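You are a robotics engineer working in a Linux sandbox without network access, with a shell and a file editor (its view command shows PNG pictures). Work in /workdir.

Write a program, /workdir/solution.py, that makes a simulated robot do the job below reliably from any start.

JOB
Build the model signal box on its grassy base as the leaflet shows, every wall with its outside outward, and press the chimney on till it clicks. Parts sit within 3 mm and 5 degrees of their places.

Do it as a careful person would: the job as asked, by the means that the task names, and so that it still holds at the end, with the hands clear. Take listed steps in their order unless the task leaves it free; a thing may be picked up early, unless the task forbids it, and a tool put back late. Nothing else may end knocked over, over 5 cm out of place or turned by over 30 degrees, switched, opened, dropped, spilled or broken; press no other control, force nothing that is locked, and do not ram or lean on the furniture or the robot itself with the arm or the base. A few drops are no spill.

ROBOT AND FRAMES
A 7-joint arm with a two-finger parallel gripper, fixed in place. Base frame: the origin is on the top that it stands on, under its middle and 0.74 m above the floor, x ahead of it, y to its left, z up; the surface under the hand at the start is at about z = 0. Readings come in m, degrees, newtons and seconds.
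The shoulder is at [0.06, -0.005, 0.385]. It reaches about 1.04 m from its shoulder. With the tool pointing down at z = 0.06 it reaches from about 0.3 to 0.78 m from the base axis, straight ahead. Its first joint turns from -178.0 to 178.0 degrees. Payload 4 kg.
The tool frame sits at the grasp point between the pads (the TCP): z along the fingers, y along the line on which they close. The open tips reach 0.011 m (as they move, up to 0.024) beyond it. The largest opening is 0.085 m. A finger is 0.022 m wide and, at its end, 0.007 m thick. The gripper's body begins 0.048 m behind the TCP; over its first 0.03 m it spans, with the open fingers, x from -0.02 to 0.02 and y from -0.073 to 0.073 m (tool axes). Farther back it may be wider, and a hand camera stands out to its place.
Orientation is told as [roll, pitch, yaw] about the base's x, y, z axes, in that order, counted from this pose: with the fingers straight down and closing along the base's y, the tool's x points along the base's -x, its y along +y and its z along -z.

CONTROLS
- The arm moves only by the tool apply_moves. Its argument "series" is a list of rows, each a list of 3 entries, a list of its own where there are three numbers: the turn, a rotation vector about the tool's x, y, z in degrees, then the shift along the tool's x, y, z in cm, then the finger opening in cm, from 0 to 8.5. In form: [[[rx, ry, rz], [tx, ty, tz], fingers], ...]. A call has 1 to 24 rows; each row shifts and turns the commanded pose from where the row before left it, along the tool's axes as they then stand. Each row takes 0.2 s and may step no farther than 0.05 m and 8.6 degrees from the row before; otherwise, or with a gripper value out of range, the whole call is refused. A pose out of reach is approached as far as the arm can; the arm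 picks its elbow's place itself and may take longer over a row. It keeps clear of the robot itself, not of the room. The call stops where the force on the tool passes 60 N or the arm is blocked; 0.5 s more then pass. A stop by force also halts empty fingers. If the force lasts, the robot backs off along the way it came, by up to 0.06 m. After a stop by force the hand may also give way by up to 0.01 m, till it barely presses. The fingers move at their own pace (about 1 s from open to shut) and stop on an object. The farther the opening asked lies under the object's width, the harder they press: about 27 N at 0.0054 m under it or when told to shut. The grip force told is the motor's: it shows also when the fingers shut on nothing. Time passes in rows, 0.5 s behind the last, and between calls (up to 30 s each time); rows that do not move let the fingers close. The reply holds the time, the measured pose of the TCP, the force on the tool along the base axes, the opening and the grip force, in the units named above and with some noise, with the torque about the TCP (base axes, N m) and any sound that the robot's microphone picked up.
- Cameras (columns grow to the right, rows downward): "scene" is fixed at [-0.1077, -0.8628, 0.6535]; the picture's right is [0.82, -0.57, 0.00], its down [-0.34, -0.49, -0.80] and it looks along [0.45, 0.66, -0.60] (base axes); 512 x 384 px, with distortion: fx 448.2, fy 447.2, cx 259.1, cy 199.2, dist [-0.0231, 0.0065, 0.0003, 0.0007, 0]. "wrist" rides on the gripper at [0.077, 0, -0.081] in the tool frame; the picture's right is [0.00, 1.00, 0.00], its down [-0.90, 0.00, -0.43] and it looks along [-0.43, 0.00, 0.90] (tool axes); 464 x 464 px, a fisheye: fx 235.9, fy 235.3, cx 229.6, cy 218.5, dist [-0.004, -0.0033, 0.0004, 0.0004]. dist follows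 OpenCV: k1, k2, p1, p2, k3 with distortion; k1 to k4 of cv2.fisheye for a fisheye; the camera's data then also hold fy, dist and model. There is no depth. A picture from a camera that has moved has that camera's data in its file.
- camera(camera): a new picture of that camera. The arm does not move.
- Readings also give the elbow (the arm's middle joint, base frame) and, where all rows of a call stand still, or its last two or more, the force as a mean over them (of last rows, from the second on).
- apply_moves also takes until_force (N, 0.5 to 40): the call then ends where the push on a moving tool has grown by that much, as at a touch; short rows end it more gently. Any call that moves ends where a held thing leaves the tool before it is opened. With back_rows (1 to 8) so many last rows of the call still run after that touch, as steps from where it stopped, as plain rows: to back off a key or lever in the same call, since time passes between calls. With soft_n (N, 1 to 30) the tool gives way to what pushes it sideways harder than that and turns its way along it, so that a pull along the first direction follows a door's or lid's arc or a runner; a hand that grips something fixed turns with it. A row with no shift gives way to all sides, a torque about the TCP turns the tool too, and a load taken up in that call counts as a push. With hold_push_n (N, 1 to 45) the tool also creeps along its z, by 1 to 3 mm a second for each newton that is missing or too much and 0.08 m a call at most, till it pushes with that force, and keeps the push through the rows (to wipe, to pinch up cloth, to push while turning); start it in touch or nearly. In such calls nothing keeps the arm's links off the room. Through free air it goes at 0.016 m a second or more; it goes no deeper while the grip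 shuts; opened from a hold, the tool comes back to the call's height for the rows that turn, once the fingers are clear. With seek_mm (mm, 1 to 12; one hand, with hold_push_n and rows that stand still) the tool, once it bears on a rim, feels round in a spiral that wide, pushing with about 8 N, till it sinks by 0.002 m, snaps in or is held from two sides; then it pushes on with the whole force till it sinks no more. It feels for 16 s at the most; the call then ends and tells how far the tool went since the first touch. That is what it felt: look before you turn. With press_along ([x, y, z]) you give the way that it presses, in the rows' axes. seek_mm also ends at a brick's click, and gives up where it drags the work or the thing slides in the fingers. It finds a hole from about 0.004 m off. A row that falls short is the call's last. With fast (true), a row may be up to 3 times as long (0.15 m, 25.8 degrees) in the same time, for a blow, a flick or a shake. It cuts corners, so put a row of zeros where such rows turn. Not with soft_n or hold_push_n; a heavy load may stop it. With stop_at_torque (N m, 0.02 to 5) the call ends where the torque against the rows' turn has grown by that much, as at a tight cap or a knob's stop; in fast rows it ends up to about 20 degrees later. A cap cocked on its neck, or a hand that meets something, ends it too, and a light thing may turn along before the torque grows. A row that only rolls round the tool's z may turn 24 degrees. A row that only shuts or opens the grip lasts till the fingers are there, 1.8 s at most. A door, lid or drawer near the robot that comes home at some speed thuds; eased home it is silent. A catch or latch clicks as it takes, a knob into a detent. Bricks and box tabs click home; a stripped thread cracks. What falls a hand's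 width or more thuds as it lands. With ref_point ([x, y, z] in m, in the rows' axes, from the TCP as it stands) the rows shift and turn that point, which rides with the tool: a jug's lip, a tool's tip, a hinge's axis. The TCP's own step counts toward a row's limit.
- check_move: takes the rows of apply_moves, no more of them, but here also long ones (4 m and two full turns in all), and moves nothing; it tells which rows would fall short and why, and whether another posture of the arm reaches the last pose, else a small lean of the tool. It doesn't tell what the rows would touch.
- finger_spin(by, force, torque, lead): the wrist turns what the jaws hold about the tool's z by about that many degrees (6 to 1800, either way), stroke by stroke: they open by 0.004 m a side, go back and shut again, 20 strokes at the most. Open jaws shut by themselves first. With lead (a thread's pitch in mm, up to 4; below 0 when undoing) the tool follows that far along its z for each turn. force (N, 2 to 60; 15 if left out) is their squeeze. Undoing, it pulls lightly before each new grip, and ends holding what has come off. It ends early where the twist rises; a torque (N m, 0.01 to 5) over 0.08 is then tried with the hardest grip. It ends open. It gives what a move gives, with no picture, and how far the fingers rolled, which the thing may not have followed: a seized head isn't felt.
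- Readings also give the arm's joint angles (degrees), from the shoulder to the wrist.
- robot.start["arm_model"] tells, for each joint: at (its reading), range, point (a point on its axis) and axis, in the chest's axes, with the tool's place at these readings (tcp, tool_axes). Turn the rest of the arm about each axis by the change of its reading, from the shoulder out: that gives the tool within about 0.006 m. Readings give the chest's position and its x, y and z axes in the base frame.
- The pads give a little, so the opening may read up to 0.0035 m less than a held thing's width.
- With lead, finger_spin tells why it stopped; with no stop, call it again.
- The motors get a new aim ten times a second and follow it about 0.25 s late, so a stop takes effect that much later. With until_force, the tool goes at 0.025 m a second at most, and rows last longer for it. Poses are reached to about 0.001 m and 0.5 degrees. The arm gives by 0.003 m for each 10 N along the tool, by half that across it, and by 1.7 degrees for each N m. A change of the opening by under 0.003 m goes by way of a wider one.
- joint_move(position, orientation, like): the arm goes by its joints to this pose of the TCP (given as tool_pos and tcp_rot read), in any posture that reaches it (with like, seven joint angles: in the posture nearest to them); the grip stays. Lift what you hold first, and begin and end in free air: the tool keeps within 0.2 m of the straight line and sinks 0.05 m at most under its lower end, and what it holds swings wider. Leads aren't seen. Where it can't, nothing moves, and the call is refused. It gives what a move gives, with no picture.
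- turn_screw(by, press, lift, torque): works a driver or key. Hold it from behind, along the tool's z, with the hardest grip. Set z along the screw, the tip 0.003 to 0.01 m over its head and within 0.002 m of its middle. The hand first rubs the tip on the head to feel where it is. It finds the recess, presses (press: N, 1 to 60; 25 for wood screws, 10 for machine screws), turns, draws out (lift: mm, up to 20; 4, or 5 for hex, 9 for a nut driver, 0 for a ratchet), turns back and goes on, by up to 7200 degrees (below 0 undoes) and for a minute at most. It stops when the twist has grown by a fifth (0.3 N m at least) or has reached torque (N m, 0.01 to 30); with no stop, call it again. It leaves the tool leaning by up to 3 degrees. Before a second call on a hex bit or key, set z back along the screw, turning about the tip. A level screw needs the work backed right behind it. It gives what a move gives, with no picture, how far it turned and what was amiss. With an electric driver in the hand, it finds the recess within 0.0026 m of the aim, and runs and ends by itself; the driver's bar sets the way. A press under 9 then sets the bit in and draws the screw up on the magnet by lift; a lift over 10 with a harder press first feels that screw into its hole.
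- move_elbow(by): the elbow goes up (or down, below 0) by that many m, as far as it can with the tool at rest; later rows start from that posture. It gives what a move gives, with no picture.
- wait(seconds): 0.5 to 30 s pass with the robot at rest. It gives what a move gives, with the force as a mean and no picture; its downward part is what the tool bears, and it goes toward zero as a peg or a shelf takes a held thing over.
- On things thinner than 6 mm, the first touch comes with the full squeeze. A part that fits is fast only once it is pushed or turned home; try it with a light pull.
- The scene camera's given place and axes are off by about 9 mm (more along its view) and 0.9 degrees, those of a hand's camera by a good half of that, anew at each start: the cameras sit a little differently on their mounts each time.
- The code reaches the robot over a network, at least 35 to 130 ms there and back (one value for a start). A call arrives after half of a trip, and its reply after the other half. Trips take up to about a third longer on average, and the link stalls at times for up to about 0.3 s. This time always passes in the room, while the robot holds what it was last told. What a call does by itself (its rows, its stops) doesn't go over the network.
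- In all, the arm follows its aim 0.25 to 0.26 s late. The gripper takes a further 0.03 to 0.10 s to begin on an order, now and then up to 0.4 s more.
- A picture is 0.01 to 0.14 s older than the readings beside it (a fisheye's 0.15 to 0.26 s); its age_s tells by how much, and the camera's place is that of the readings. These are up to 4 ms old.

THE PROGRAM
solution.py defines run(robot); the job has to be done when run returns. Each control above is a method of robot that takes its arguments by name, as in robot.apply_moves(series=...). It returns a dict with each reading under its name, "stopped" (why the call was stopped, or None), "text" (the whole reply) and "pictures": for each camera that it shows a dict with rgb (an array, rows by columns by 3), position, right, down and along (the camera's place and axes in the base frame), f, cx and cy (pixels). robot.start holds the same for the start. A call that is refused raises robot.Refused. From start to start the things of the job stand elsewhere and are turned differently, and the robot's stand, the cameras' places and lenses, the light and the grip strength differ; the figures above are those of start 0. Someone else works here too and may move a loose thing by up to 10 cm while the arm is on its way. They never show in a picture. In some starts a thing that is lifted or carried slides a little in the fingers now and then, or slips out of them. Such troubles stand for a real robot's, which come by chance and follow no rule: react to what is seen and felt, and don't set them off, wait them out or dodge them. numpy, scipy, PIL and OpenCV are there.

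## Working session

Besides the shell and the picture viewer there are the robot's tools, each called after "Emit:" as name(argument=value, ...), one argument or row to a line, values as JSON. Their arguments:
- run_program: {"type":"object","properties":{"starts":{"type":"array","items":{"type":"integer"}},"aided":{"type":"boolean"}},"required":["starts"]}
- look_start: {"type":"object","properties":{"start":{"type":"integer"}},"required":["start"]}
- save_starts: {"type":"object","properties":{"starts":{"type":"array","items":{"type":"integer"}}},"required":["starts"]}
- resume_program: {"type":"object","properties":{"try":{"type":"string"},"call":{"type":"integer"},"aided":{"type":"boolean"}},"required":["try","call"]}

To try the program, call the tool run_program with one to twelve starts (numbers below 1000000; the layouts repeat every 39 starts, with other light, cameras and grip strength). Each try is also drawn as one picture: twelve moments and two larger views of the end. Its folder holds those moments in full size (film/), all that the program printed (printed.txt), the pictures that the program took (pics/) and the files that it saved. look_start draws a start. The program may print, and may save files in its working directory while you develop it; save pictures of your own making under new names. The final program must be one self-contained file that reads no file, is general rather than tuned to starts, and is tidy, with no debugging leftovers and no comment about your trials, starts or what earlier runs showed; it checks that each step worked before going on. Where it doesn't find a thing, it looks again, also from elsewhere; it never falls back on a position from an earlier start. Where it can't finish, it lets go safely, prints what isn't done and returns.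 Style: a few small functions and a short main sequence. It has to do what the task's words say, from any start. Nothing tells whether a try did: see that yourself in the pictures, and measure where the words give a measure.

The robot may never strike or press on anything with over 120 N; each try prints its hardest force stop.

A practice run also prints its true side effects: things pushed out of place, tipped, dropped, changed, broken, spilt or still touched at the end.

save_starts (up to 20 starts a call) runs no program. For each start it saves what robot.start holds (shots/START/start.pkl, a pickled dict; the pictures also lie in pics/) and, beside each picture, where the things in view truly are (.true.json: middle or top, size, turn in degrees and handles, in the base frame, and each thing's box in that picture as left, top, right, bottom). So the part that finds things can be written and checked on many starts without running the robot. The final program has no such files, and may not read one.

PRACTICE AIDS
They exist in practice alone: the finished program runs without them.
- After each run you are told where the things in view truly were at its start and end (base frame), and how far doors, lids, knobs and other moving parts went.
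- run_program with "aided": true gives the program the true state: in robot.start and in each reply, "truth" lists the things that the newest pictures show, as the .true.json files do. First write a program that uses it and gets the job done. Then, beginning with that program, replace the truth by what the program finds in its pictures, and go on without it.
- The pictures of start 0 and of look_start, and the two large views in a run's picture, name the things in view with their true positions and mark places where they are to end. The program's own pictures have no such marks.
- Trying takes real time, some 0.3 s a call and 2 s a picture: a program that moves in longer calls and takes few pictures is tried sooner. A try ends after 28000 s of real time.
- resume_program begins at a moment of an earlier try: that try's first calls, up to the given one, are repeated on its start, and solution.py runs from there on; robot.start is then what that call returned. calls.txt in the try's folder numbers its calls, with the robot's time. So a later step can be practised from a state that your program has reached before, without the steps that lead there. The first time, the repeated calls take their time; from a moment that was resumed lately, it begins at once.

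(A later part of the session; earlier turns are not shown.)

```bash
cd /workdir; cat src/20_models.py src/30_view.py src/35_edges.py; ls runs/032_start214 runs/032_start214/pics | head -40; head -c 1500 runs/032_start214/calls.txt; cat runs/032_start214/pics/$(ls runs/032_start214/pics | grep json | sed -n 5p)
```

```text
# ---------------------------------------------------------------- the kit and the robot

# A tone is (brightness, red - green, blue - green), in logs and against the table top. Each colour has its mean tone,
# the way in which that changes with the light, and its further spread in brightness and in hue.
COLOURS = {
    'table': (.05, 0, 0, .16, 0, .01, .10, .012),
    'board': (0, .13, -.19, .22, -.01, .03, .12, .022),
    'rail': (-.6, .26, -.36, .43, -.03, .08, .15, .025),
    'grass': (-.59, -.16, -.55, .2, 0, .03, .15, .035),
    'stone': (-.16, .03, .025, .2, -.01, .01, .12, .015),
    'plaster': (-.18, .12, -.12, .2, -.02, .02, .12, .022),
    'white': (.15, .05, -.03, .3, -.005, .015, .12, .02),
    'soot': (-1.45, .47, -.2, .25, -.08, .05, .25, .05),
    'brick': (-.92, .56, -.26, .25, -.11, .06, .28, .06),
    'wood': (-.55, .31, -.34, .23, -.04, .10, .18, .025),
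    'green': (-1.15, -.27, -.37, .26, -.04, .04, .2, .07),
    'desk': (-1.4, .37, -.33, .36, -.07, .10, .22, .035),
    'black': (-1.3, .06, -.05, .28, -.02, .05, .16, .025),
    'blue': (-.92, -.03, .17, .28, -.03, .06, .18, .03),
    'steel': (-.36, .02, .05, .25, -.03, .06, .2, .025),
    'slate': (-.63, 0, .06, .18, 0, .01, .12, .016),
    'cream': (-.1, .105, -.18, .26, -.033, .05, .16, .025),
    'glass': (-.4, .05, -.09, .3, -.01, .02, .2, .035),
    'pot': (-.65, .45, -.3, .16, -.13, .12, .26, .03),
    'red': (-.8, .5, -.08, .3, -.23, .04, .26, .06),
    'yellow': (-.6, .17, -.5, .13, -.05, .20, .3, .03),
    'paper': (.16, .05, -.03, .24, 0, .02, .12, .02),
    'hand': (-1.23, .06, -.06, .48, -.01, .03, .15, .04),
}
COLOUR_NAMES = list(COLOURS)
BLACK, SLATE, PAPER, HAND = map(COLOUR_NAMES.index, ('black', 'slate', 'paper', 'hand'))


def posts(z, colour):
    """The four slotted corner posts of a storey."""
    pieces = [((10.3, 10.3), (66.85, 43.85)), ((3.7, 3.8), (59.85, 47.1)),
              ((3.8, 3.7), (70.1, 36.85)), ((3.8, 3.8), (59.9, 36.9))]
    return [box(size, z, colour, np.multiply(at, corner)) for size, at in pieces for corner in CORNERS]


def rim(size, z, colour, at):
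    (x, y), (length, width) = at, size
    return ([box((length + 4, 2), z, colour, (x, y + s * (width + 2) / 2)) for s in (-1, 1)]
            + [box((2, width), z, colour, (x + s * (length + 2) / 2, y)) for s in (-1, 1)])


def steps():
    ends = [-35 + 5.83 * i for i in range(10)] + [35]
    return [box((b - a, 22), z, colour, ((a + b) / 2, 0)) for i, (a, b) in enumerate(zip(ends, ends[1:]), 1)
            for z, colour in (((0, 6.2 * i - .8), 'brick'), ((6.2 * i - .8, 6.2 * i), 'stone'))]


def wall(long, brick):
    """A wall whose outside faces -y."""
    length = 122 if long else 76
    if not brick:
        return [box((length, 5), (0, 50), 'cream')]
    return [box((length, 4.9), (.1, 55.9), 'brick'), box((length - 8, .2), (.1, 55.9), 'white', (0, 2.4)),
            box((length - .2, 4.8), (0, 56), 'plaster')]


def patch(width, z, colour, x=0, through=False):
    """A door, window or band on a wall's outside."""
    return box((width, 5.2 if through else .2), z, colour, (x, 0 if through else -2.5))


CORNERS = list(itertools.product((-1, 1), repeat=2))
RACK_SLOTS = {'plain short wall': (68, 26), 'plain long wall': (-68, 78), 'brick door wall': (68, 78),
              'windowed wall': (-68, 26), 'boarded door wall': (68, -78), 'long boarded wall': (-68, -26),
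              'short glazed wall': (68, -26), 'long glazed wall': (-68, -78)}
RACK = [box((270, 210), (0, 6), 'board', (-12, 0))] + [box((98 if x < 0 else 60, 3), (6, 15), 'rail', (x, y + s * 4.7))
                                                       for x, y in RACK_SLOTS.values() for s in (-1, 1)]
PATCHES = {'plain long wall': [patch(24, (.2, 55.8), 'soot')],
           'brick door wall': [patch(16.4, (2, 43.3), 'green')],
           'windowed wall': [patch(21, (19.5, 42), 'glass', x) for x in (-34, 0, 34)],
           'boarded door wall': [patch(68, (16.5, 19), 'green'), patch(16.4, (2, 43.7), 'green', -12.8)],
           'long boarded wall': [patch(115, (16.5, 19), 'green')],
           'short glazed wall': [patch(68, (16.5, 19), 'green'), patch(64, (19, 45), 'glass', through=True)],
           'long glazed wall': [patch(115, (16.5, 19), 'green'), patch(50, (5, 12.3), 'green'),
                                patch(110, (19, 45), 'glass', through=True)]}
SHAPES = {name: Shape(wall(x < 0, y > 0) + PATCHES.get(name, [])) for name, (x, y) in RACK_SLOTS.items()}
SHAPES.update({
    'base': Shape([box((259, 149), (0, 17.8), 'grass', (-35.7, 0)), box((154, 108), (17.8, 18), 'stone'),
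                   box((23.8, 68.5), (17.8, 18), 'plaster', (-150.9, -38.8)), *posts((18, 74), 'brick'),
                   *rim((71.6, 19.6), (18, 20.5), 'stone', (0, 0)), *rim((71.6, 23.6), (18, 20.5), 'plaster', (-113, 11.2)),
                   *[drum(4, (74, 78.5), 'stone', (67 * a, 44 * b), 6) for a, b in CORNERS]], 5),
    'floor': Shape([box((146, 100), (0, 6), 'wood'), box((36, 14), (6, 27), 'desk', (-6, 13)),
                    box((16, 9), (27, 27.3), 'paper', (-6, 13)), *posts((6, 56), 'green'),
                    *rim((61.6, 15.6), (6, 8.5), 'black', (-8, -20)), drum(4, (6, 11), 'black', (38, 18), 6)], 4),
    'roof': Shape([box((146, 100), (0, 8.8), 'slate'), box((162, 116), (8.8, 9), 'slate'),
                   box((162, 116), (9, 30), 'slate', top=(56, 12)), box((40, 13.5), (27, 47), 'cream'),
                   box((41.8, 14.5), (47, 48), 'stone'), box((16, 16), (12, 25), 'stone', (42, 32)),
                   drum(5, (25, 31), 'stone', (42, 32), 6)], 4),
    'staircase': Shape(steps()),
    'locking frame': Shape([box((70, 17.8), (0, 2.6), 'black'), box((70, 17.8), (2.6, 26), 'blue')]
                           + [box((2, 18.2), (5, 26.2), 'steel', (10.8 * (i - 2.5), 0)) for i in range(6)], 2.5),
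    'lever frame': Shape([box((60, 13.8), (0, 14.2), 'black')]
                         + [drum(2.6, (14.2, 27), colour, (10 * (i - 2.5), 0), 6)
                            for i, colour in enumerate('red red black blue black yellow'.split())], 2),
    'stove': Shape([drum(14.8, (0, 22), 'black'), drum(16, (22, 24), 'black'), drum(3.7, (24, 36), 'black', sides=8)], 2),
    'chimney': Shape([box((14, 14), (0, 26), 'brick'), box((16, 16), (26, 28), 'stone'), drum(7, (28, 35), 'pot')], 2),
    'rack': Shape(RACK, 8),
    'full rack': Shape(RACK + [(low + (x, y, 6), high + (x, y, 6), colour) for x, y in RACK_SLOTS.values()
                               for low, high, colour in wall(x < 0, y > 0)], 8),
    'board': Shape([box((260, 310), (0, 6), 'board'), *[box((8, 90), (6, 13), 'rail', (x, -48)) for x in (-90, 0)]], 10),
    'leaflet': Shape([slab([(-96, 0), (96, 0), (96, 3), (-94, 3)], (-210, 210), 'paper'),
                      slab([(-96, 0), (-90, 0), (48, 262), (42, 265)], (-210, 210), 'paper')], 15),
    'room': Shape([box((40, 1600), (0, 999), 'paper', (20, -760)), box((1600, 40), (0, 999), 'paper', (-800, 20))], 90),
    'stand': Shape([box((226, 370), (70, 100), 'hand', (10, 33)), drum(240, (0, 70), 'hand'),
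                    drum(110, (100, 450), 'hand', (60, 0))], 40),
})
SHOULDER = np.array([60., 0, 385])
WRIST = 309.5
HAND_BODY = Shape([drum(90, (-WRIST - 45, -80), 'hand', sides=10), box((42, 96), (-165, -135), 'hand', (60, 0)),
                   box((48, 44), (-130, -80), 'hand', (88, 0))], 10)


def tip(opening):
    """How far the fingertips reach beyond the tool point."""
    return np.sqrt(57.5 ** 2 - (opening / 2 - 5.5) ** 2) - 33


@functools.cache
def hand(opening):
    """The fingers and the palm, in the tool frame."""
    y, z = opening / 2, tip(opening)
    swing = np.arcsin(37 / 57.5) - np.arcsin((y - 5.5) / 57.5) - .12
    knee = np.array([30.6 + 31.7 * np.cos(swing), -83.5 + 31.7 * np.sin(swing)])
    links = [([(y, z), (y + 7, z), (y + 8, z - 37), (y, z - 37)], 11),
             ([(y + 4, z - 30), (y + 13, z - 27), (y + 32, z - 48), (y + 26, z - 58), (y + 2, z - 47)], 14),
             ([(y + 2, z - 41), (y + 13, z - 42), (20, -82), (7, -75)], 19.5),
             ([(y + 19, z - 47), (y + 32, z - 48), knee + (8, -5), (30, -90)], 14)]
    fingers = [slab(np.multiply(outline, (side, 1)), (-x, x), 'hand') for outline, x in links for side in (-1, 1)]
    return Shape(fingers + [box((62, 84), (-80, -49), 'hand', top=(40, 56))], 4)


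# ---------------------------------------------------------------- pictures

class View:
    """A picture of the hand camera. Its place is the tool's place times the mount, which all views share."""
    mount = np.eye(4)

    def __init__(self, picture, tool, opening, load=()):
        self.rgb, self.tool = picture['rgb'], tool
        self.carried = [(hand(opening), tool), *((shape, tool @ T) for shape, T in load)]
        self.focal = np.array([picture['f'], picture['fy']])
        self.centre = np.array([picture['cx'], picture['cy']])
        self.bend = np.r_[picture['dist'][::-1], 1]

    @property
    def camera(self):
        return self.tool @ View.mount

    def lens(self, points):
        """Pixels of points that are given in the camera's frame."""
        off = np.hypot(points[..., 0], points[..., 1]) + 1e-6
        angle = np.arctan2(off, points[..., 2])
        return points[..., :2] * (angle * np.polyval(self.bend, angle ** 2) / off)[..., None] * self.focal + self.centre

    def project(self, points):
        return self.lens(moved(inv(self.camera), points))

    def rays(self, pixels):
        """Directions, in the base frame, in which these pixels look."""
        flat = (pixels - self.centre) / self.focal
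        angle = bent = norm(flat, axis=-1, keepdims=True) + 1e-9
        for _ in range(3):
            angle = bent / np.polyval(self.bend, angle ** 2)
        return np.concatenate([flat / bent * np.sin(angle), np.cos(angle)], -1) @ self.camera[:3, :3].T

    def shows(self, pixels):
        """Which pixels lie in the picture and in its lit circle."""
        size = np.array(self.rgb.shape[1::-1])
        return ((pixels > 2) & (pixels < size - 3)).all(-1) & (norm(pixels - self.centre, axis=-1) < 1.02 * self.focal[0])

    def trace(self, pixels, things):
        """Depth, colour and face normal of what these pixels should show of the things, the hand and the table."""
        eye, rays = self.camera[:3, 3], self.rays(pixels)
        depth = eye[2] / np.maximum(-rays[:, 2], 1e-3)
        colour, normal = np.zeros(len(rays), int), np.tile([0., 0, 1], (len(rays), 1))
        for shape, T in [*things, *self.carried]:
            offset = moved(T, shape.middle[None])[0] - eye
            near = np.flatnonzero((rays @ offset > np.sqrt(max(offset @ offset - shape.radius ** 2, 0)))
                                  | (norm(offset) < shape.radius))
            if len(near):
                d, face = shape.cast(moved(inv(T), eye[None])[0], rays[near] @ T[:3, :3])
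                hit = d < depth[near]
                near, face = near[hit], face[hit]
                depth[near], colour[near], normal[near] = d[hit], shape.colours[face], shape.planes[face, :3] @ T[:3, :3].T
        return depth, colour, normal


def edge_marks(view, shape, T, things, reach):
    """Points on a thing's visible edges, the pixels where the picture has them, the ways across, and which were found."""
    eye = view.camera[:3, 3]
    points, along, f, g = shape.edges
    facing = shape.planes @ inv(T) @ np.r_[eye, 1] > 0
    sharp = (shape.planes[f, :3] * shape.planes[g, :3]).sum(1) < .88
    keep = np.flatnonzero(((facing[f] != facing[g]) | (facing[f] & sharp)) & view.shows(view.project(moved(T, points))))
    keep = keep[::len(keep) // 500 + 1]
    points, pixels = points[keep], view.project(moved(T, points[keep]))
    along = view.project(moved(T, points + along[keep])) - pixels
    across = unit(along[:, ::-1]) * (1, -1)
    probes = pixels + across * np.array([-1.8, -.5, .5, 1.8])[:, None, None]
    depth, colour, normal = view.trace(probes.reshape(-1, 2), [(shape, T), *things])
    looks = np.c_[colour, normal].reshape(4, -1, 4)
    change = norm(np.diff(looks, axis=0), axis=2) > .5
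    keep = (change[1] & ~change[0] & ~change[2] & (norm(along, axis=1) > .15) & (looks[:, :, 0] != HAND).all(0)
            & (depth.reshape(4, -1)[1:3].min(0) > norm(moved(T, points) - eye, axis=1) - 4))
    points, pixels, across, along = points[keep], pixels[keep], across[keep], unit(along[keep])
    if not keep.any():
        return points, pixels, across, keep[keep]
    steps = np.arange(-reach - 1, reach + 1.1, .5)
    grid = (pixels[:, None] + across[:, None] * steps[:, None]).astype(np.float32)
    image = view.rgb.astype(np.float32)
    profile = sum(cv2.remap(image, grid + np.float32(s * along[:, None]), None, cv2.INTER_CUBIC) for s in (-1.5, 0, 1.5)) / 3
    slope = norm(profile[:, 2:] - profile[:, :-2], axis=2)
    steps = steps[2:-2]
    best = (slope[:, 1:-1] * np.exp(-(steps / reach) ** 2 / 3)).argmax(1)
    rows = np.arange(len(best))
    a, b, c = (slope[rows, best + i] for i in range(3))
    found = (b >= np.maximum(a, c)) & (b > .06 * (profile[rows, best + 2].mean(1) + 15))
    offset = steps[best] + np.clip((a - c) / (a - 2 * b + c - 1e-6), -1, 1) / 4
    return points, pixels + across * offset[:, None], across, found


def align(shape, placed, count, views, things, reaches):
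    """Lays a thing's edges on those in the pictures. Its pose is a function of some numbers that are about 1 at most.
    Gives the pose and the share of its edges that were found in place."""
    def misses(v):
        T = placed(v)
        return np.concatenate([((view.project(moved(T, points[found])) - pixels[found]) * across[found]).sum(1)
                               for view, (points, pixels, across, found) in zip(views, marks)])

    v = np.zeros(count)
    for reach in reaches:
        marks = [edge_marks(view, shape, placed(v), things, reach) for view in views]
        for _ in range(4):
            miss = misses(v)
            slopes = np.stack([misses(v + step) - miss for step in np.eye(count) / 100], 1) * 100
            weighted = slopes.T / (1 + (4 * miss / reach) ** 2)
            v -= np.linalg.solve(weighted @ slopes + np.eye(count), weighted @ miss + v)
    return placed(v), (np.abs(misses(v)) < .7).sum() / (sum(len(mark[0]) for mark in marks) + 10)


def fit_edges(shape, T, views, things, play, reaches=(3, 2, 1.5, 1.5)):
    """Refines a pose. The play says how far it may be off, along and about the thing's own axes."""
    centre = pose(shape.middle)
    return align(shape, lambda v: T @ centre @ twist(v * play) @ inv(centre), 6, views, things, reaches)


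def calibrate(shape, T, views, things):
    """Sets the camera's mount so that several views agree on the pose of a thing that lies level."""
    mount = View.mount

    def placed(v):
        View.mount = mount @ twist(v[:6] * (5, 5, 5, .5, .5, .5))
        return T @ pose((5 * v[6], 5 * v[7], 0), z=2 * v[8])

    return align(shape, placed, 9, views, things, (16, 14, 12, 9, 7, 5, 3, 2, 1.5, 1.5))
runs/032_start214:
calls.txt
film
film.png
pics
printed.txt
solution.py

runs/032_start214/pics:
000_scene.json
000_scene.png
000_wrist.json
000_wrist.png
003_wrist.json
003_wrist.png
007_wrist.json
007_wrist.png
010_wrist.json
010_wrist.png
013_wrist.json
013_wrist.png
017_wrist.json
017_wrist.png
021_wrist.json
021_wrist.png
025_wrist.json
025_wrist.png
029_wrist.json
029_wrist.png
032_wrist.json
032_wrist.png
036_wrist.json
036_wrist.png
042_wrist.json
042_wrist.png
047_wrist.json
047_wrist.png
078_wrist.json
078_wrist.png
082_wrist.json
1 0.1 s check_move
2 3.3 s apply_moves
3 3.3 s camera
4 3.4 s check_move
5 6.3 s apply_moves
6 6.3 s camera
7 6.4 s check_move
8 9.0 s apply_moves
9 9.0 s camera
10 9.1 s check_move
11 11.2 s apply_moves
12 11.2 s camera
13 11.3 s check_move
14 14.5 s apply_moves
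15 14.5 s camera
16 14.6 s check_move
17 16.7 s apply_moves
18 16.8 s camera
19 30.3 s check_move
20 33.9 s apply_moves
21 33.9 s camera
22 34.1 s check_move
23 36.0 s apply_moves
24 36.1 s camera
25 36.2 s check_move
26 39.6 s apply_moves
27 39.6 s camera
28 39.8 s check_move
29 41.7 s apply_moves
30 41.8 s camera
31 71.8 s check_move
32 75.2 s apply_moves
33 79.0 s apply_moves
34 79.0 s camera
35 83.7 s check_move
36 88.7 s apply_moves
37 90.6 s apply_moves
38 90.6 s camera
39 92.7 s apply_moves
40 95.0 s apply_moves
41 96.0 s apply_moves
42 96.9 s apply_moves
43 97.9 s apply_moves
44 98.8 s apply_moves
45 99.8 s apply_moves
46 102.0 s apply_moves
47 102.2 s check_move
48 107.0 s apply_moves
49 109.6 s apply_moves
50 112.5 s apply_moves
51 113.4 s apply_moves
52 114.4 s apply_moves
53 115.3 s apply_moves
54 116.3 s apply_moves
55 117.2 s apply_moves
56 118.2 s apply_moves
57 122.4 s apply_moves
58 123.4 s apply_moves
59 125.3 s apply_moves
60 125.6 s check_move
61 127.3 s apply_moves
62 128.9 s apply_moves
63 128.9 s camera
64 130.9 s check_move
65 132.4 s apply_moves
66 133.9 s apply_moves
67 134.0 s camera
68 135.6 s apply_moves
69 137.7 s apply_moves
70 139.0 s apply_moves
71 141.2 s apply_moves
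72 141.3 s check{"position": [0.0557, -0.4277, 0.4006], "right": [-0.1764, 0.9843, 0.0025], "down": [0.8881, 0.1581, 0.4316], "along": [0.4245, 0.0784, -0.9021], "f": 235.9, "cx": 229.6, "cy": 218.5, "fy": 235.3, "dist": [-0.004, -0.0033, 0.0004, 0.0004], "model": "fisheye", "age_s": 0.238}
```

```bash
cd /workdir; cat src/70_work.py
```

```text
# ---------------------------------------------------------------- keeping track of things

SURVEY = (-10, 400), (-50, 600), (-80, 420), (-45, 340), (25, 400), (60, 400)
LOOSE = 'base', 'leaflet', 'rack', 'floor', 'roof', 'board', 'staircase', 'locking frame', 'lever frame', 'chimney', 'stove'


class Bench:
    """The arm, the poses of the things that are known, which thing carries which, the parts that are in place,
    and the strays, which have fallen or had to be searched for."""

    def __init__(self, robot):
        self.arm, self.world, self.carrier, self.built = Arm(robot), {'stand': np.eye(4)}, {}, []
        self.held, self.move, self.failed, self.missed, self.strays = None, None, [], [], set()

    def things(self, *without):
        return things(self.world, *without)

    def left(self):
        return [name for name in PLACES if name not in self.built]

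    def middle(self, name):
        return moved(self.world[name], SHAPES[name].middle[None])[0]

    def riders(self, name):
        return [rider for other, under in self.carrier.items() if under == name for rider in (other, *self.riders(other))]

    def update(self, name, T):
        """Notes a new pose. What stands on the thing goes along."""
        for rider in self.riders(name):
            self.world[rider] = T @ inv(self.world[name]) @ self.world[rider]
        self.world[name] = T

    def forget(self, name):
        self.world.pop(name, None)
        self.carrier.pop(name, None)

    def look_at(self, point, distance, earlier=(), face=(0, 0, 0)):
        """A picture of a point, from near the hand but away from the earlier views, and if need be with a face in sight."""
        def cost(T):
            eye = moved(T, View.mount[None, :3, 3])[0]
            spacing = min([110] + [norm(eye - view.camera[:3, 3]) for view in earlier])
            facing = np.clip(unit(eye - point) @ face, -.5, .6)
            return abs(polar(T)[3] - polar(self.arm.aim)[3]) / 3 - 2 * spacing - 400 * abs(facing) - 100 * (facing > .4)

        self.arm.opening, obstacles = 85, self.things() + self.missed
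        self.arm.travel(viewpoint(point, distance, obstacles, cost), obstacles)
        return self.arm.look()

    def look_round(self, turn):
        """Pictures of the whole table from above, from other places at each turn."""
        views = []
        for bearing, radius in SURVEY:
            tool = from_polar(bearing + (0, -12, 10)[turn % 3], radius, 245, (90, 130, 240)[turn % 3], 0, 0)
            self.arm.travel(tool, self.things() + self.missed)
            views.append(self.arm.look())
        return views

    def stays(self, name, views, least=.35):
        """Whether a thing is still about where it was; its pose is then refined. After a failure the fit starts from all round."""
        T, edges = slide(SHAPES[name], self.world[name], views, self.things(name), (3, 2, 1.5, 1.5))
        for shift in [(5, 0, 0), (-5, 0, 0), (0, 5, 0), (0, -5, 0)] if len(self.failed) > 1 else ():
            shifted = slide(SHAPES[name], pose(shift) @ self.world[name], views, self.things(name), (5, 4, 3, 2, 1.5, 1.5))
            T, edges = shifted if shifted[1] > max(edges + .1, .57) else (T, edges)
        if edges > least:
            self.update(name, T)
        return edges > least

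    def seek(self, name, views, shunned=()):
        """Searches these views for a thing and tells whether it was found. A doubtful find does where none is known."""
        others = self.things(name, *self.riders(name))
        walls = [self.middle(wall) for wall in RACK_SLOTS if wall in self.world and name in set(RACK_SLOTS) - {wall}]
        found = search('full rack' if name == 'rack' else name, views, others, [*shunned, *walls])
        if found and (convincing(found) or name not in self.world or (self.riders(name) and found.colours > .7)):
            self.update(name, found.pose)
            self.strays |= {name} & set(RACK_SLOTS)
            return True
        return False


def take_stock(bench, views):
    """Searches these views for the things that are not known yet, or that are no longer where they were."""
    world = bench.world
    for name in LOOSE:
        if name in bench.built or name == bench.held:
            continue
        new = name not in world
        if new or slide(SHAPES[name], world[name], views, bench.things(name))[1] < .3:
            bench.seek(name, views)
        if new and name == 'rack' and name in world:
            world.update({wall: world[name] @ pose((x, y, 6)) for wall, (x, y) in RACK_SLOTS.items()})
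            bench.carrier.update(dict.fromkeys(RACK_SLOTS, name))
        if new and name == 'board' and {'board', 'floor'} < set(world):
            world[name] = min((world[name] @ pose(z=turn) for turn in (0, 180)),
                              key=lambda T: norm((T @ pose((-45, -48, 0)) - world['floor'])[:2, 3]))


def survey(bench, turn):
    """Finds the room and the base, and sets the camera's mount on the base. Gives the views from above."""
    views, close = bench.look_round(turn), []
    bench.world['room'] = room_corner(views, bench.things())
    if not (bench.seek('base', views) and bench.seek('leaflet', views)):
        raise Trouble('it is not to be seen')
    while len(close) < 4:
        close.append(bench.look_at(bench.world['base'][:3, 3] + (0, 0, 50), 200, close))
    bench.world['base'], edges = calibrate(SHAPES['base'], bench.world['base'], close + views, bench.things('base'))
    if edges < .5 or any(slide(SHAPES['base'], bench.world['base'], [view], bench.things('base'), [1.5], .1)[1] < .35 for view in close):
        raise Trouble('the views of it disagree')
    bench.forget('leaflet')
    return views


def get_ready(bench):
    """Surveys the table, anew if that fails, and finds the things on it."""
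    mount = View.mount
    for turn in range(5):
        bench.world, View.mount = {'stand': np.eye(4)}, mount
        try:
            return take_stock(bench, survey(bench, turn))
        except Trouble as trouble:
            print(f'base: {trouble}')
    raise Trouble('the base is not to be seen clearly')


def fit_snugly(bench, name, views):
    """The sighting of a part that can only shift a little in its seat."""
    T, others = bench.world[name], bench.things(name)
    return sighting(*fit_edges(SHAPES[name], T, views, others, (1, 1, .2, .5, .2, .7)), evidence_near(name, T, views, others))


def sight(bench, name, views, was):
    """Refines a part's pose from close views. Tells whether it is there. One that was felt into its seat is trusted to sit."""
    T, others = bench.world[name], bench.things(name)
    doubt = name in RACK_SLOTS and (name in bench.strays or not stands(name, T))
    if stands(name, T):
        found = max((settle_wall(name, P, views, others) for P in flips(name, T)[:4 if doubt else 1]), key=lambda s: s.colours + 3 * s.edges)
    else:
        found = settle(name, T, views, others)
    if bench.carrier.get(name) == PLACES[name][0] and in_place(bench.world, name):
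        snug = fit_snugly(bench, name, views)
        if snug.edges > max(.3, .8 * found.edges) and snug.colours > max(.6, .7 * found.colours):
            bench.world[name] = snug.pose
            return True
    there = found.edges > .4 and found.colours > .7 or found.edges > .5 and found.colours > 0 and name in RACK_SLOTS
    if there:
        bench.world[name] = oriented(name, found.pose, was, views, others) if doubt else found.pose
    return there


def inspect(bench, name, was):
    """Close views of a part, and whether they show it. It takes two after trouble, if it has moved, or if a wall is not upright."""
    T, expected, views = bench.world[name], bench.middle(name), []
    plain = not bench.failed and (T[2, 2] > .96 or name not in RACK_SLOTS)
    for decisive in plain, True:
        views.append(bench.look_at(bench.middle(name), 130 + SHAPES[name].radius / 2, views, -T[:3, 1] * stands(name, T)))
        if decisive and sight(bench, name, views, was) and (views[1:] or norm(bench.middle(name) - expected) < 10):
            return views, True
    return views, False


def locate(bench, name):
    """Makes sure of a part's pose with close views, and gives these. Where it isn't, the search goes farther and farther."""
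    refuted, was = [], bench.world.get(name, np.eye(4))
    for turn in range(6):
        views, there = inspect(bench, name, was) if name in bench.world else ([], False)
        if there:
            bench.missed = []
            return views
        if views:
            refuted.append(bench.middle(name))
            bench.missed = bench.missed or [(SHAPES[name], bench.world[name])]
        carrier = bench.carrier.get(name)
        if turn % 2 == 0 and views and (not carrier or bench.stays(carrier, views, .25)) and bench.seek(name, views):
            bench.carrier.pop(name, None)
            continue
        views = bench.look_round(turn)
        take_stock(bench, views)
        if not carrier or norm(bench.middle(name) - refuted[-1]) < 3:
            bench.forget(name)
            bench.seek(name, views, refuted[1:])
    raise Trouble('it is nowhere to be seen')


# ---------------------------------------------------------------- handling parts

HOVER = 58 + SLIDE
NUDGES = (0, 0), (0, 0), (.8, 0), (-.8, 0), (0, .8), (0, -.8), (1.5, 0), (-1.5, 0), (0, 1.5), (0, -1.5)
RACK_NUDGES = [(0, y) for y in (0, 1.2, -1.2, 2.4, -2.4, 3.6, -3.6)]


def pick(bench, name, move, views):
    """Takes a part as the move says, and lifts it."""
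    arm, others = bench.arm, bench.things(name)
    tool, arm.opening = move.start @ move.grasp, float(move.opening)
    arm.travel(pose(way_out(tool) * 45) @ tool, bench.things())
    views = [*views, arm.look()]
    found = (settle_wall(name, move.start, views, others) if stands(name, move.start)
             else judged(move.start, evidence_near(name, move.start, views, others), others))
    if found.edges < .35 or np.greater(apart(found.pose, move.start), (8, 10)).any():
        raise Trouble('it is not where it was')
    bench.world[name], tool = found.pose, found.pose @ move.grasp
    arm.creep(pose(way_out(tool) * 32) @ tool, within=.7)
    if arm.feel(tool[:3, 3] - arm.tool[:3, 3], 5, 4):
        raise Trouble('the fingers met something')
    arm.creep(tool, within=.6)
    arm.grip(move.width - 10)
    if not -min(4, move.width / 2) < arm.width - move.width < 2.5:
        arm.grip(move.opening)
        raise Trouble('the fingers missed it')
    grasp = move.grasp @ twist(untwist(inv(tool) @ arm.tool) * (1, 0, 1, 0, 1, 0))
    arm.load, bench.held, bench.move = [(SHAPES[name], inv(grasp))], name, move._replace(start=found.pose, grasp=grasp)
    bench.forget(name)
    if arm.feel((0, 0, 40), 12, 5):
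        raise Trouble('it does not lift')


def lookouts(move, aside):
    """Tool poses from which the camera sees the goal of a held part."""
    at = move.goal[:3, 3]
    for height in HOVER, HOVER + 50:
        tools = [pose(at + (0, 0, height), z=turn) @ pose(-at) @ move.goal @ move.grasp for turn in (0, 40, -40, 80, -80)]
        yield next(filter(reachable, np.array(tools) @ pose((-aside, 0, 0))), tools[0])


def approach(bench, name, host):
    """Carries the held part towards its goal, and makes sure of the pose of the thing that is to take it."""
    seat = inv(bench.world[host]) @ bench.move.goal
    for turn in range(4):
        views = []
        for tool in lookouts(bench.move, 100 if SHAPES[name].radius > 80 else 0):
            bench.arm.travel(tool, bench.things())
            views.append(bench.arm.look())
            if bench.stays(host, views, .25 if host == 'rack' else .35):
                bench.move = bench.move._replace(goal=bench.world[host] @ seat)
                return
        if host in bench.built and (turn == 2 or bench.stays('base', views)):
            bench.built.remove(host)
            raise Trouble(f'the {host} is not as it was')
        if turn or not bench.seek('rack' if host == 'rack' else 'base', views):
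            take_stock(bench, bench.look_round(turn))
        bench.move = redirected(bench.world, name, bench.move, [bench.world[host] @ seat])
    raise Trouble(f'the {host} is not to be seen clearly')


def lower(arm, goal, grasp, entry):
    """Lowers the held part towards its goal till it touches. Gives the height that is left, if it has not slid."""
    seat, shape = goal @ grasp, arm.load[0][0]
    corners = moved(goal, shape.corners)
    foot = moved(inv(seat), corners[corners[:, 2] < corners[:, 2].min() + 1]).mean(0)
    height = arm.tool[2, 3] - seat[2, 3]
    for low, step, force in (entry + SLIDE + 2, 8, 5), (entry + 3, 1.5, 3), (entry - 4, 1, 4), (SLIDE + 2, 4, 6), (3, 1.5, 4), (-4 if entry else -30, 1, 4):
        if low < height - .5:
            if height > entry:
                arm.creep(raised(seat, height), foot, .35 if step < 2 else 1)
            if arm.feel((0, 0, low - height), force, step):
                return arm.tool[2, 3] - seat[2, 3]
            height = low
    raise Trouble('there is nothing under it')


def insert(arm, goal, grasp, entry, nudges):
    """Feels the held part into its seat, and tells whether it went in just as it should.
    As it may have slid in the fingers, a touch beside the seat tells the rim's height."""
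    def again(x, y, height):
        arm.follow(line(arm.aim, raised(arm.aim, height + 3 - (arm.tool - goal @ grasp)[2, 3])))
        return lower(arm, pose(x * np.cross(goal[:3, 1], (0, 0, 1)) + y * goal[:3, 1]) @ goal, grasp, entry)

    first, inside = lower(arm, goal, grasp, entry), entry / 3 if entry < 20 else SLIDE + 2
    if first < inside:
        return abs(first) < 1.5
    if entry < 20:
        rim = again(4, 4, first + entry)
        inside = max(entry / 3, max(rim, first) - entry / 2)
    elif first > entry - 3:
        rim = first
    else:
        raise Trouble('it jams')
    if not any(again(x, y, max(rim, first)) < inside for x, y in nudges):
        raise Trouble('it does not go in')
    return False


def press(arm, till_click):
    """Pushes the held part home."""
    for force in (8, 14, 20, 28) if till_click else (7,):
        arm.feel((0, 0, -8), force)
        if not till_click or 'snap' in arm.heard or 'click' in arm.heard:
            return
    raise Trouble('it does not click')


def put(bench, name, final):
    """Takes the held part to its goal, which is its place or a stopover, and lets go there. Tells whether it felt just right."""
    arm = bench.arm
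    host, _, entry = PLACES[name] if final else ('rack', None, 9) if stands(name, bench.move.goal) else (None, None, 0)
    if host:
        approach(bench, name, host)
    goal, grasp, arm.heard = bench.move.goal, bench.move.grasp, ''
    if np.greater(apart(arm.aim, raised(goal @ grasp, HOVER)), (8, 3)).any():
        arm.travel(raised(goal @ grasp, HOVER), bench.things())
    smooth = host and insert(arm, goal, grasp, entry, NUDGES if final else RACK_NUDGES)
    if host:
        press(arm, final and name == 'chimney')
        bench.carrier[name] = host
    else:
        lower(arm, goal, grasp, entry)
    bench.world[name] = goal
    arm.grip(bench.move.release)
    bench.held = None
    arm.follow(line(arm.aim, raised(arm.aim, 30), 8) + [raised(arm.aim, 60)], rest=2)
    return smooth


def seated(bench, name):
    """Whether a picture from where the hand is shows the part just as it should sit."""
    snug = fit_snugly(bench, name, [bench.arm.look()])
    if convincing(snug) and snug.edges > .48:
        bench.world[name] = snug.pose
        return in_place(bench.world, name)
    return False


def in_place(world, name):
    middle = pose(SHAPES[name].middle)
    return any(np.less(apart(world[name] @ middle, T @ middle), (2, 3 + 5 * (name == 'stove'))).all()
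               for T in alike(name, place(world, name)))


def recover(bench, turn):
    """After trouble: backs off, looks round, and sets a part down if it is still in the hand."""
    arm, name, move = bench.arm, bench.held, bench.move
    load, arm.load = arm.load, []
    arm.follow([], rest=6)
    T = arm.tool @ inv(move.grasp) if name else None
    arm.load, arm.hold = load if arm.width > arm.opening + 1.5 else [], arm.width
    if arm.feel((0, 0, 40), 10, 10):
        withdraw(arm)
    if name and not arm.load:
        bench.held, bench.world[name] = None, raised(T, move.start[2, 3] - T[2, 3])
        bench.strays.add(name)
    if turn > 2 or not bench.held:
        take_stock(bench, bench.look_round(turn))
    if bench.held:
        ways = [stances(name, like)[0] for like in (move.start, move.goal)[::-1 if move.width == 5 else 1]]
        bench.move = redirected(bench.world, name, move, [wait for way in ways for wait in stopovers({**bench.world, name: T}, name, way)])
        put(bench, name, False)


def carry(bench, name, move, views, final):
    """Makes a move with a part. Tells whether it surely sits in its place after that."""
    bench.failed.append(move.start @ move.grasp)
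    pick(bench, name, move, views)
    smooth = put(bench, name, final)
    if not final:
        bench.failed = []
    return final and smooth and seated(bench, name)


def set_aside(bench, name):
    """Moves a part that is not handy to the bare table, if it can, while the house is still low."""
    world = bench.world
    if name not in world or not handy(world, name):
        views = locate(bench, name)
        ways = [] if handy(world, name) else [rests(name)[0], stances(name, world[name])[0]]
        move = next((move for way in ways
                     for move in moves(name, world[name], stopovers(world, name, way), things(world, name), 62, bench.failed)), None)
        if move:
            carry(bench, name, move, views, False)
    return True


def drag(bench, name, goal, path):
    """Slides a fallen wall along, with the fingertips on its face."""
    arm = bench.arm
    arm.opening = 0
    bench.failed.append(path[0])
    arm.travel(raised(path[0], 10), bench.things())
    if arm.feel((0, 0, -25), 2, 2):
        arm.follow(list(raised(path, arm.aim[2, 3] - path[0][2, 3])), hold_push_n=3.5, press_along=(-path[0][2, :3]).tolist())
        bench.world[name] = goal
    arm.feel((0, 0, 40), 10, 10, rest=2)


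def make_room(bench, name):
    """Gives the fingers room at a part: drags it away if it is a wall, or else moves a loose neighbour farther off."""
    world, tries = bench.world, len(bench.failed)
    for goal, path in itertools.islice(drags(world, name), tries // 2, 3) if name in RACK_SLOTS else ():
        return drag(bench, name, goal, path)
    for other in neighbours(world, name, bench.left()):
        views = locate(bench, other)
        waits = [T for T in stopovers(world, other, stances(other, world[other])[0]) if distance(world, other, T, name) > 25]
        for move in moves(other, world[other], waits, things(world, other), 62, bench.failed):
            return carry(bench, other, move, views, False)
    raise Trouble('there is no way to take it')


def build_in(bench, name):
    """Makes one move with a part. Tells whether it is in its place now, or has to wait for the part that takes it."""
    host = PLACES[name][0]
    if host not in ['base', *bench.built]:
        return True
    views = locate(bench, name)
    if not in_place(bench.world, name):
        for other in neighbours(bench.world, name, bench.left()) if name in bench.strays else ():
            if not sight(bench, other, views, bench.world[other]):
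                locate(bench, other)
        plans = ((stops, plan(bench.world, name, stops, bench.failed)) for stops in range(4))
        stops, move = next((pair for pair in plans if pair[1]), (4, None))
        if name in RACK_SLOTS and (not move or len(bench.failed) % 3 == 2 and not stands(name, bench.world[name])):
            move = rescue(bench.world, name, bench.failed) or move
        if not (carry(bench, name, move, views, not stops) if move else make_room(bench, name)):
            return False
    bench.carrier[name], bench.failed = host, []
    bench.built.append(name)
    return True


def persist(step, bench, name):
    """Repeats a step with a part till it is done, and starts over after trouble."""
    trouble = None
    for turn in range(24):
        try:
            if trouble:
                recover(bench, turn)
            trouble = None
            if step(bench, name):
                return
        except Trouble as error:
            trouble = error
            print(f'{name}: {trouble}')
    raise Trouble(f'the {name} keeps failing')


def withdraw(arm):
    """Lets go of whatever is held, at the first touch below it, and lifts the hand clear."""
    if arm.load:
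        arm.load = []
        arm.feel((0, 0, -arm.tool[2, 3]), 4, 3)
        arm.grip(arm.width + 10)
    arm.feel((0, 0, 100), 10, 20)


def run(robot):
    bench = Bench(robot)
    try:
        get_ready(bench)
        for name in 'stove', 'lever frame', 'chimney':
            persist(set_aside, bench, name)
        for _ in range(3 * len(PLACES)):
            if bench.left():
                persist(build_in, bench, bench.left()[0])
    except Exception as trouble:
        print(f'Stopped: {trouble}')
    withdraw(bench.arm)
    if bench.left():
        print('Not in place:', ', '.join(bench.left()))
```

```bash
cd /workdir; cat src/37_find.py; grep -n "PLACES" -A14 src/60_plan.py | head -50; grep -n "mount" -B3 -A6 src/50_arm.py; cat runs/032_start214/printed.txt
```

```text
# ---------------------------------------------------------------- finding things

Sighting = collections.namedtuple('Sighting', 'pose merit colours edges')


def convincing(sighting):
    return sighting.colours > .7 and sighting.edges > .4


def evidence_near(name, T, views, things, margin=10):
    shape = SHAPES[name]
    ball = (shape.radius + margin) * unit(np.array(list(itertools.product((-1, 0, 1), repeat=3))))
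    return [Evidence(view, shape, things, moved(T, shape.middle + ball)) for view in views]


def sunk(shape, T, things):
    """The share of a thing that would lie inside the table or other things."""
    points = moved(T, (shape.points - 1.5 * shape.planes[shape.face, :3])[::len(shape.points) // 200 + 1])
    return np.any([points[:, 2] < 0, *(other.distance(moved(inv(P), points)) < 0 for other, P in things)], 0).mean()


def sighting(T, edges, evidence, trust=1.):
    """A pose with its merit, its gain for each pixel and the share of its edges that were found, less what is sunk."""
    gain, area = sum(e.exact(T) for e in evidence)
    edges *= np.clip(1.1 - 2 * sunk(evidence[0].shape, T, evidence[0].things), 0, 1)
    return Sighting(T, trust * gain * edges ** 2, gain / (area + 20), edges)


def rested(shape, T, things):
    """The pose in which a thing that is about at T comes to rest on the table or on other things."""
    points = moved(T, np.vstack([shape.points[shape.planes[shape.face, :3] @ T[2, :3] < -.5], shape.corners]))
    centre, support = moved(T, shape.centre[None])[0], np.zeros(len(points))
    eye = centre + (0, 0, 2000)
    rays = unit(points - eye)
    for other, P in things:
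        if norm((moved(P, other.middle[None])[0] - centre)[:2]) < other.radius + shape.radius:
            top = eye[2] + rays[:, 2] * other.cast(moved(inv(P), eye[None])[0], rays @ P[:3, :3])[0]
            support = np.where((top > support) & (top < points[:, 2] + 4), top, support)
    x, y, _ = (points - centre).T
    rise, *tilt = linprog([1, 0, 0], np.c_[x * 0 - 1, -y, x], points[:, 2] - support,
                          bounds=[(None, None), (-.2, .2), (-.2, .2)]).x
    return twist([*(centre + (0, 0, rise)), *np.degrees(tilt), 0]) @ pose(-centre) @ T


def slide(shape, T, views, things, reaches=(3, 2, 1.5), play=2):
    """Refines a pose by shifting it level and turning it about the vertical."""
    middle = moved(T, shape.middle[None])[0]
    return align(shape, lambda v: pose(middle + (play * v[0], play * v[1], 0), z=3 * v[2]) @ pose(-middle) @ T,
                 3, views, things, reaches)


def judged(T, evidence, things):
    """The better of two fits near T: one that is free, and one that rests on what is under it and is trusted more."""
    shape, views = evidence[0].shape, [e.view for e in evidence]
    free = sighting(*fit_edges(shape, T, views, things, np.array((2, 2, 2, 3, 3, 3))), evidence, .55)
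    T = free.pose
    for _ in range(2):
        T, edges = slide(shape, rested(shape, T, things), views, things)
    return max(free, sighting(T, edges, evidence), key=lambda s: s.merit)


def settle_big(T, evidence, things):
    """The best sighting near T of a big thing that lies flat on the table."""
    shape, views = evidence[0].shape, [e.view for e in evidence]
    T = pose((*T[:2, 3], 0), z=np.degrees(np.arctan2(T[1, 0], T[0, 0])))
    fits = [slide(shape, T @ pose((x, 0, 0)), views, things, (14, 12, 10, 8, 5, 3, 2), 8) for x in (0, -25, 25)]
    return sighting(*max(fits, key=lambda fit: fit[1]), evidence)


def courses(T, view):
    """Which way the upright joints on a brick wall's outside open, from -1 to 1; 0 if it is not in sight."""
    x, z = np.meshgrid(np.arange(-34, 34, .5), np.arange(6, 50, .25))
    points = moved(T, np.stack([x, 0 * x - 2.5, z], -1))
    face = cv2.remap(np.log(view.rgb[..., 1] + np.float32(5)), np.float32(view.project(points)), None, cv2.INTER_CUBIC)
    joints = np.minimum(np.abs(face - cv2.blur(face, (13, 1))), .2).mean(1, keepdims=True)
    if unit(points.mean((0, 1)) - view.camera[:3, 3]) @ T[:3, 1] < .3 or not joints.any():
        return 0
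    return np.corrcoef(np.gradient(np.median(face, 1)), (joints - cv2.blur(joints, (1, 25))).ravel())[0, 1]


def flips(name, T):
    """The four poses in which a wall fills the same room."""
    middle = pose(SHAPES[name].middle)
    return [T @ middle @ turn @ inv(middle) for turn in (pose(), pose(x=180), pose(y=180), pose(z=180))]


def oriented(name, T, was, views, things):
    """The flip of a wall whose looks fit, else the one least turned from how it was."""
    def merit(T):
        bricks = max((courses(T, view) for view in views), key=abs) * {'plain short wall': .3, 'plain long wall': -.3}.get(name, 0)
        likeness, weights = zip(*(e.likeness(T) for e in evidence))
        colours = sighting(T, 1, evidence).colours * (.3 if PLACES[name][0] == 'floor' else 1)
        return colours + 2 * np.average(likeness, weights=weights) + bricks - apart(T, was)[1] / 1200

    evidence = evidence_near(name, T, views, things)
    return max(flips(name, T), key=merit)


def settle_wall(name, T, views, things):
    """The best sighting of a wall that stands in a slot, where it may have slid along or leant over.
    Its colours lead the way, since courses of bricks look like its edges."""
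    shape, evidence = SHAPES[name], evidence_near(name, T, views, things, 20)
    along, foot = unit(np.cross(T[:3, 1], (0, 0, 1))), moved(T, shape.middle[None])[0]
    foot[2] = moved(T, shape.corners)[:, 2].min()
    shifts, turns = np.array([2 * along + (0, 0, .1), along + (0, 0, 1)]) @ T[:3, :3]
    play = np.abs(np.r_[shifts + (0, .7, 0), turns]) + .05
    motions = [np.r_[along, 0, 0, 0], np.r_[0, 0, 0, along], np.r_[T[:3, 1] / 3, 0, 0, 0]]
    found = []
    for count in 1, 2, 3:
        fit = T
        for step, motion in itertools.product((2.5, 1, .5), motions[:count]):
            fit = max(pose(foot) @ twist(np.outer(range(-6, 7), step * motion)) @ pose(-foot) @ fit,
                      key=lambda T: sum(e.exact(T)[0] for e in evidence))
        found.append(sighting(*fit_edges(shape, fit, views, things, play, (2.5, 2, 1.5, 1.5)), evidence))
    return max(found, key=lambda s: s.colours + 3 * s.edges)


def settle(name, T, views, things, play=6):
    """The sighting that fits these views best, among the poses near T and their look-alikes."""
    shape, evidence = SHAPES[name], evidence_near(name, T, views, things, 3 * play)
    low = max(moved(T, shape.corners)[:, 2].min(), 0)
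    ground = pose((*moved(T, shape.middle[None])[0, :2], low))
    along = T[:3, np.argmax(np.ptp(shape.corners, axis=0) * (np.abs(T[2, :3]) < .7))]
    yaw = np.degrees(np.arctan2(along[1], along[0]))
    poses, slopes = (np.array([ground @ pose(z=yaw + turn) @ way for way in ways(name) for turn in range(0, 360, 90)])
                     for ways in (rests, lies))
    tops = [moved(rested(shape, pose((0, 0, z)) @ poses[-1], things), shape.corners)[:, 2].min() for z in (0, 12)]
    heights = {*np.round(tops), *([0, 6] if low < 10 else [])}
    tilt = min(6, 200 / shape.radius)
    rounds = [(96, 30, 1), (25, 30, .7), (12, 30, .7), (12, 30, .5), (8, 30, .5), (8, 30, .3), (5, 30, .3), (4, 30, .2), (3, 30, .1)]
    level = climb(evidence, np.vstack([pose((0, 0, z - low)) @ poses for z in heights]), np.array([play, play, 0, 0, 0, 2 * tilt]), rounds)
    leaning = climb(evidence, np.vstack([[T], slopes]), np.array([play, play, 5, tilt, tilt, 2 * tilt]), rounds)
    best = max((judged(T, evidence, things) for T in [*level, *leaning]), key=lambda s: s.merit)
    twin = judged(best.pose @ pose(shape.middle, z=180) @ pose(-shape.middle), evidence, things)
    return twin if twin.colours > best.colours and twin.edges > .8 * best.edges else best


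def search(name, views, things, shunned=()):
    """The best sighting of a thing anywhere in these views, away from the shunned places, or None."""
    shape = SHAPES[name]
    evidence = [Evidence(view, shape, things) for view in views]
    spots = [spot for e in evidence for spot in e.spots(5)]
    turns = np.array([pose(z=yaw) @ way for way in lies(name) for yaw in range(0, 360, 30)])
    play = np.array([1, 1, 0, 0, 0, 0]) * (8 + shape.radius / 4) + (0, 0, 0, 0, 0, 15)
    rough = []
    while spots:
        same = norm(np.subtract(spots, spots[0]), axis=1) < 15 + shape.radius / 2
        poses = np.vstack([pose(spot) @ turns for spot in np.array(spots)[same]])
        rounds = [(3000, 1, 1), (300, 6, 1), (40, 12, 1), (20, 16, .6), (10, 20, .4), (6, 30, .25), (4, 30, .15), (3, 30, .08), (2, 30, .04)]
        T = climb(evidence, poses, play, rounds)[0]
        if all(norm(moved(T, shape.middle[None]) - point) > 18 for point in shunned):
            rough.append((sum(e.exact(T)[0] for e in evidence), T))
        spots = list(np.array(spots)[~same])
    found = []
    for gain, T in sorted(rough, key=lambda pair: -pair[0])[:5]:
        if gain > 0 and not (found and convincing(found[-1]) and found[-1].edges > .55):
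            found.append(settle(name, T, views, things) if shape.radius < 120 else settle_big(T, evidence, things))
    return max(found, key=lambda s: s.merit * s.edges, default=None)


def room_corner(views, things):
    """Where the walls of the room meet: the corner of the quadrant that holds the most table and the least wall."""
    steps, gain = np.arange(-1000, 1500, 10), 0
    for view in views:
        e = Evidence(view, SHAPES['room'], things)
        x, y, z = e.points.T
        gain += np.histogram2d(x, y, [steps, steps], weights=e.gain[PAPER] * (z < 1))[0]
    return pose((*steps[list(np.unravel_index(gain.cumsum(0).cumsum(1).argmin(), gain.shape))] + 10, 0))
6:PLACES = {
7-    'staircase': ('base', pose((-113, 11.2, 18)), 3),
8-    'locking frame': ('base', pose((0, 0, 18)), 3),
9-    'plain short wall': ('base', pose((-65, 0, 18), z=-90), 56),
10-    'plain long wall': ('base', pose((0, 42, 18), z=180), 56),
11-    'brick door wall': ('base', pose((65, 0, 18), z=90), 56),
12-    'windowed wall': ('base', pose((0, -42, 18)), 56),
13-    'floor': ('base', pose((0, 0, 74)), 5),
14-    'stove': ('floor', pose((38, 18, 6)), 5),
15-    'lever frame': ('floor', pose((-8, -20, 6)), 3),
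16-    'boarded door wall': ('floor', pose((-65, 0, 6), z=-90), 50),
17-    'long boarded wall': ('floor', pose((0, 42, 6), z=180), 50),
18-    'short glazed wall': ('floor', pose((65, 0, 6), z=90), 50),
19-    'long glazed wall': ('floor', pose((0, -42, 6)), 50),
20-    'roof': ('floor', pose((0, 0, 50)), 7),
--
51:    host, T, _ = PLACES[name]
52-    return world[host] @ T
53-
54-
55-@functools.cache
56-def grasps(name):
57-    """Tool poses in a part's frame, their widths and costs. It is best if much of the pads touches, over the centre of mass."""
58-    pad = np.array([(x, 0, -z) for x in np.arange(-10.5, 11) for z in np.arange(.5, 28)])
59-    found = []
60-    for handle, width, (length, height) in HANDLES[name]:
61-        centre = moved(inv(handle), SHAPES[name].centre[None])[0]
62-        for tilt, x, z in itertools.product(range(-180, 180, 6), np.linspace(-1, 1, 7) * min(length / 2 + 4, 18),
63-                                            np.linspace(-1, 1, 11) * (height / 2 + 3.5)):
64-            tips = pose((x, 0, z), y=180 + tilt)
65-            touch = moved(tips, pad)
--
232:    world, house = dict(world), list(itertools.takewhile(name.__ne__, PLACES))
233-    for other in house:
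234:        if PLACES[other][0] in world:
235-            world[other] = place(world, other)
236-    move = plan(world, name, 0)
237-    house = [(SHAPES[other], world[other]) for other in house if other in world]
238-    return bool(move) and move.opening > move.width + 5 and clear(move.start @ move.grasp, move.opening, house, 12)
239-
240-
241-def redirected(world, name, move, goals):
242-    """The move of a held part, changed to end at the first of these goals that its grasp allows, if need be with a touch."""
243-    for margin, goal in itertools.product((1.5, 0, -3), goals):
244-        release = strain(raised(goal @ move.grasp, 3)) < np.inf and opening_for(SHAPES[name], goal, move.grasp, move.width, things(world), margin)
245-        if release:
246-            return move._replace(goal=goal, release=release)
247-    raise Trouble('the hand cannot take it there')
248-
100-        self.aim, self.opening = self.tool, min(85, self.width)
101-        picture = robot.start['pictures']['wrist']
102-        axes = Rotation.from_matrix(np.c_[picture['right'], picture['down'], picture['along']]).as_rotvec(degrees=True)
103:        View.mount = inv(self.tool) @ twist([*np.multiply(picture['position'], 1000), *axes])
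104-
105-    def note(self, reply):
106-        roll, pitch, yaw = reply['tcp_rot']
107-        self.tool = pose(np.multiply(reply['tool_pos'], 1000), z=yaw, y=pitch, x=roll) @ DOWN
108-        self.width, self.joints = reply['gripper_width'] * 1000, reply['joint angles']
109-        self.heard += str(reply.get('heard') or '')
long boarded wall: it has slipped
```

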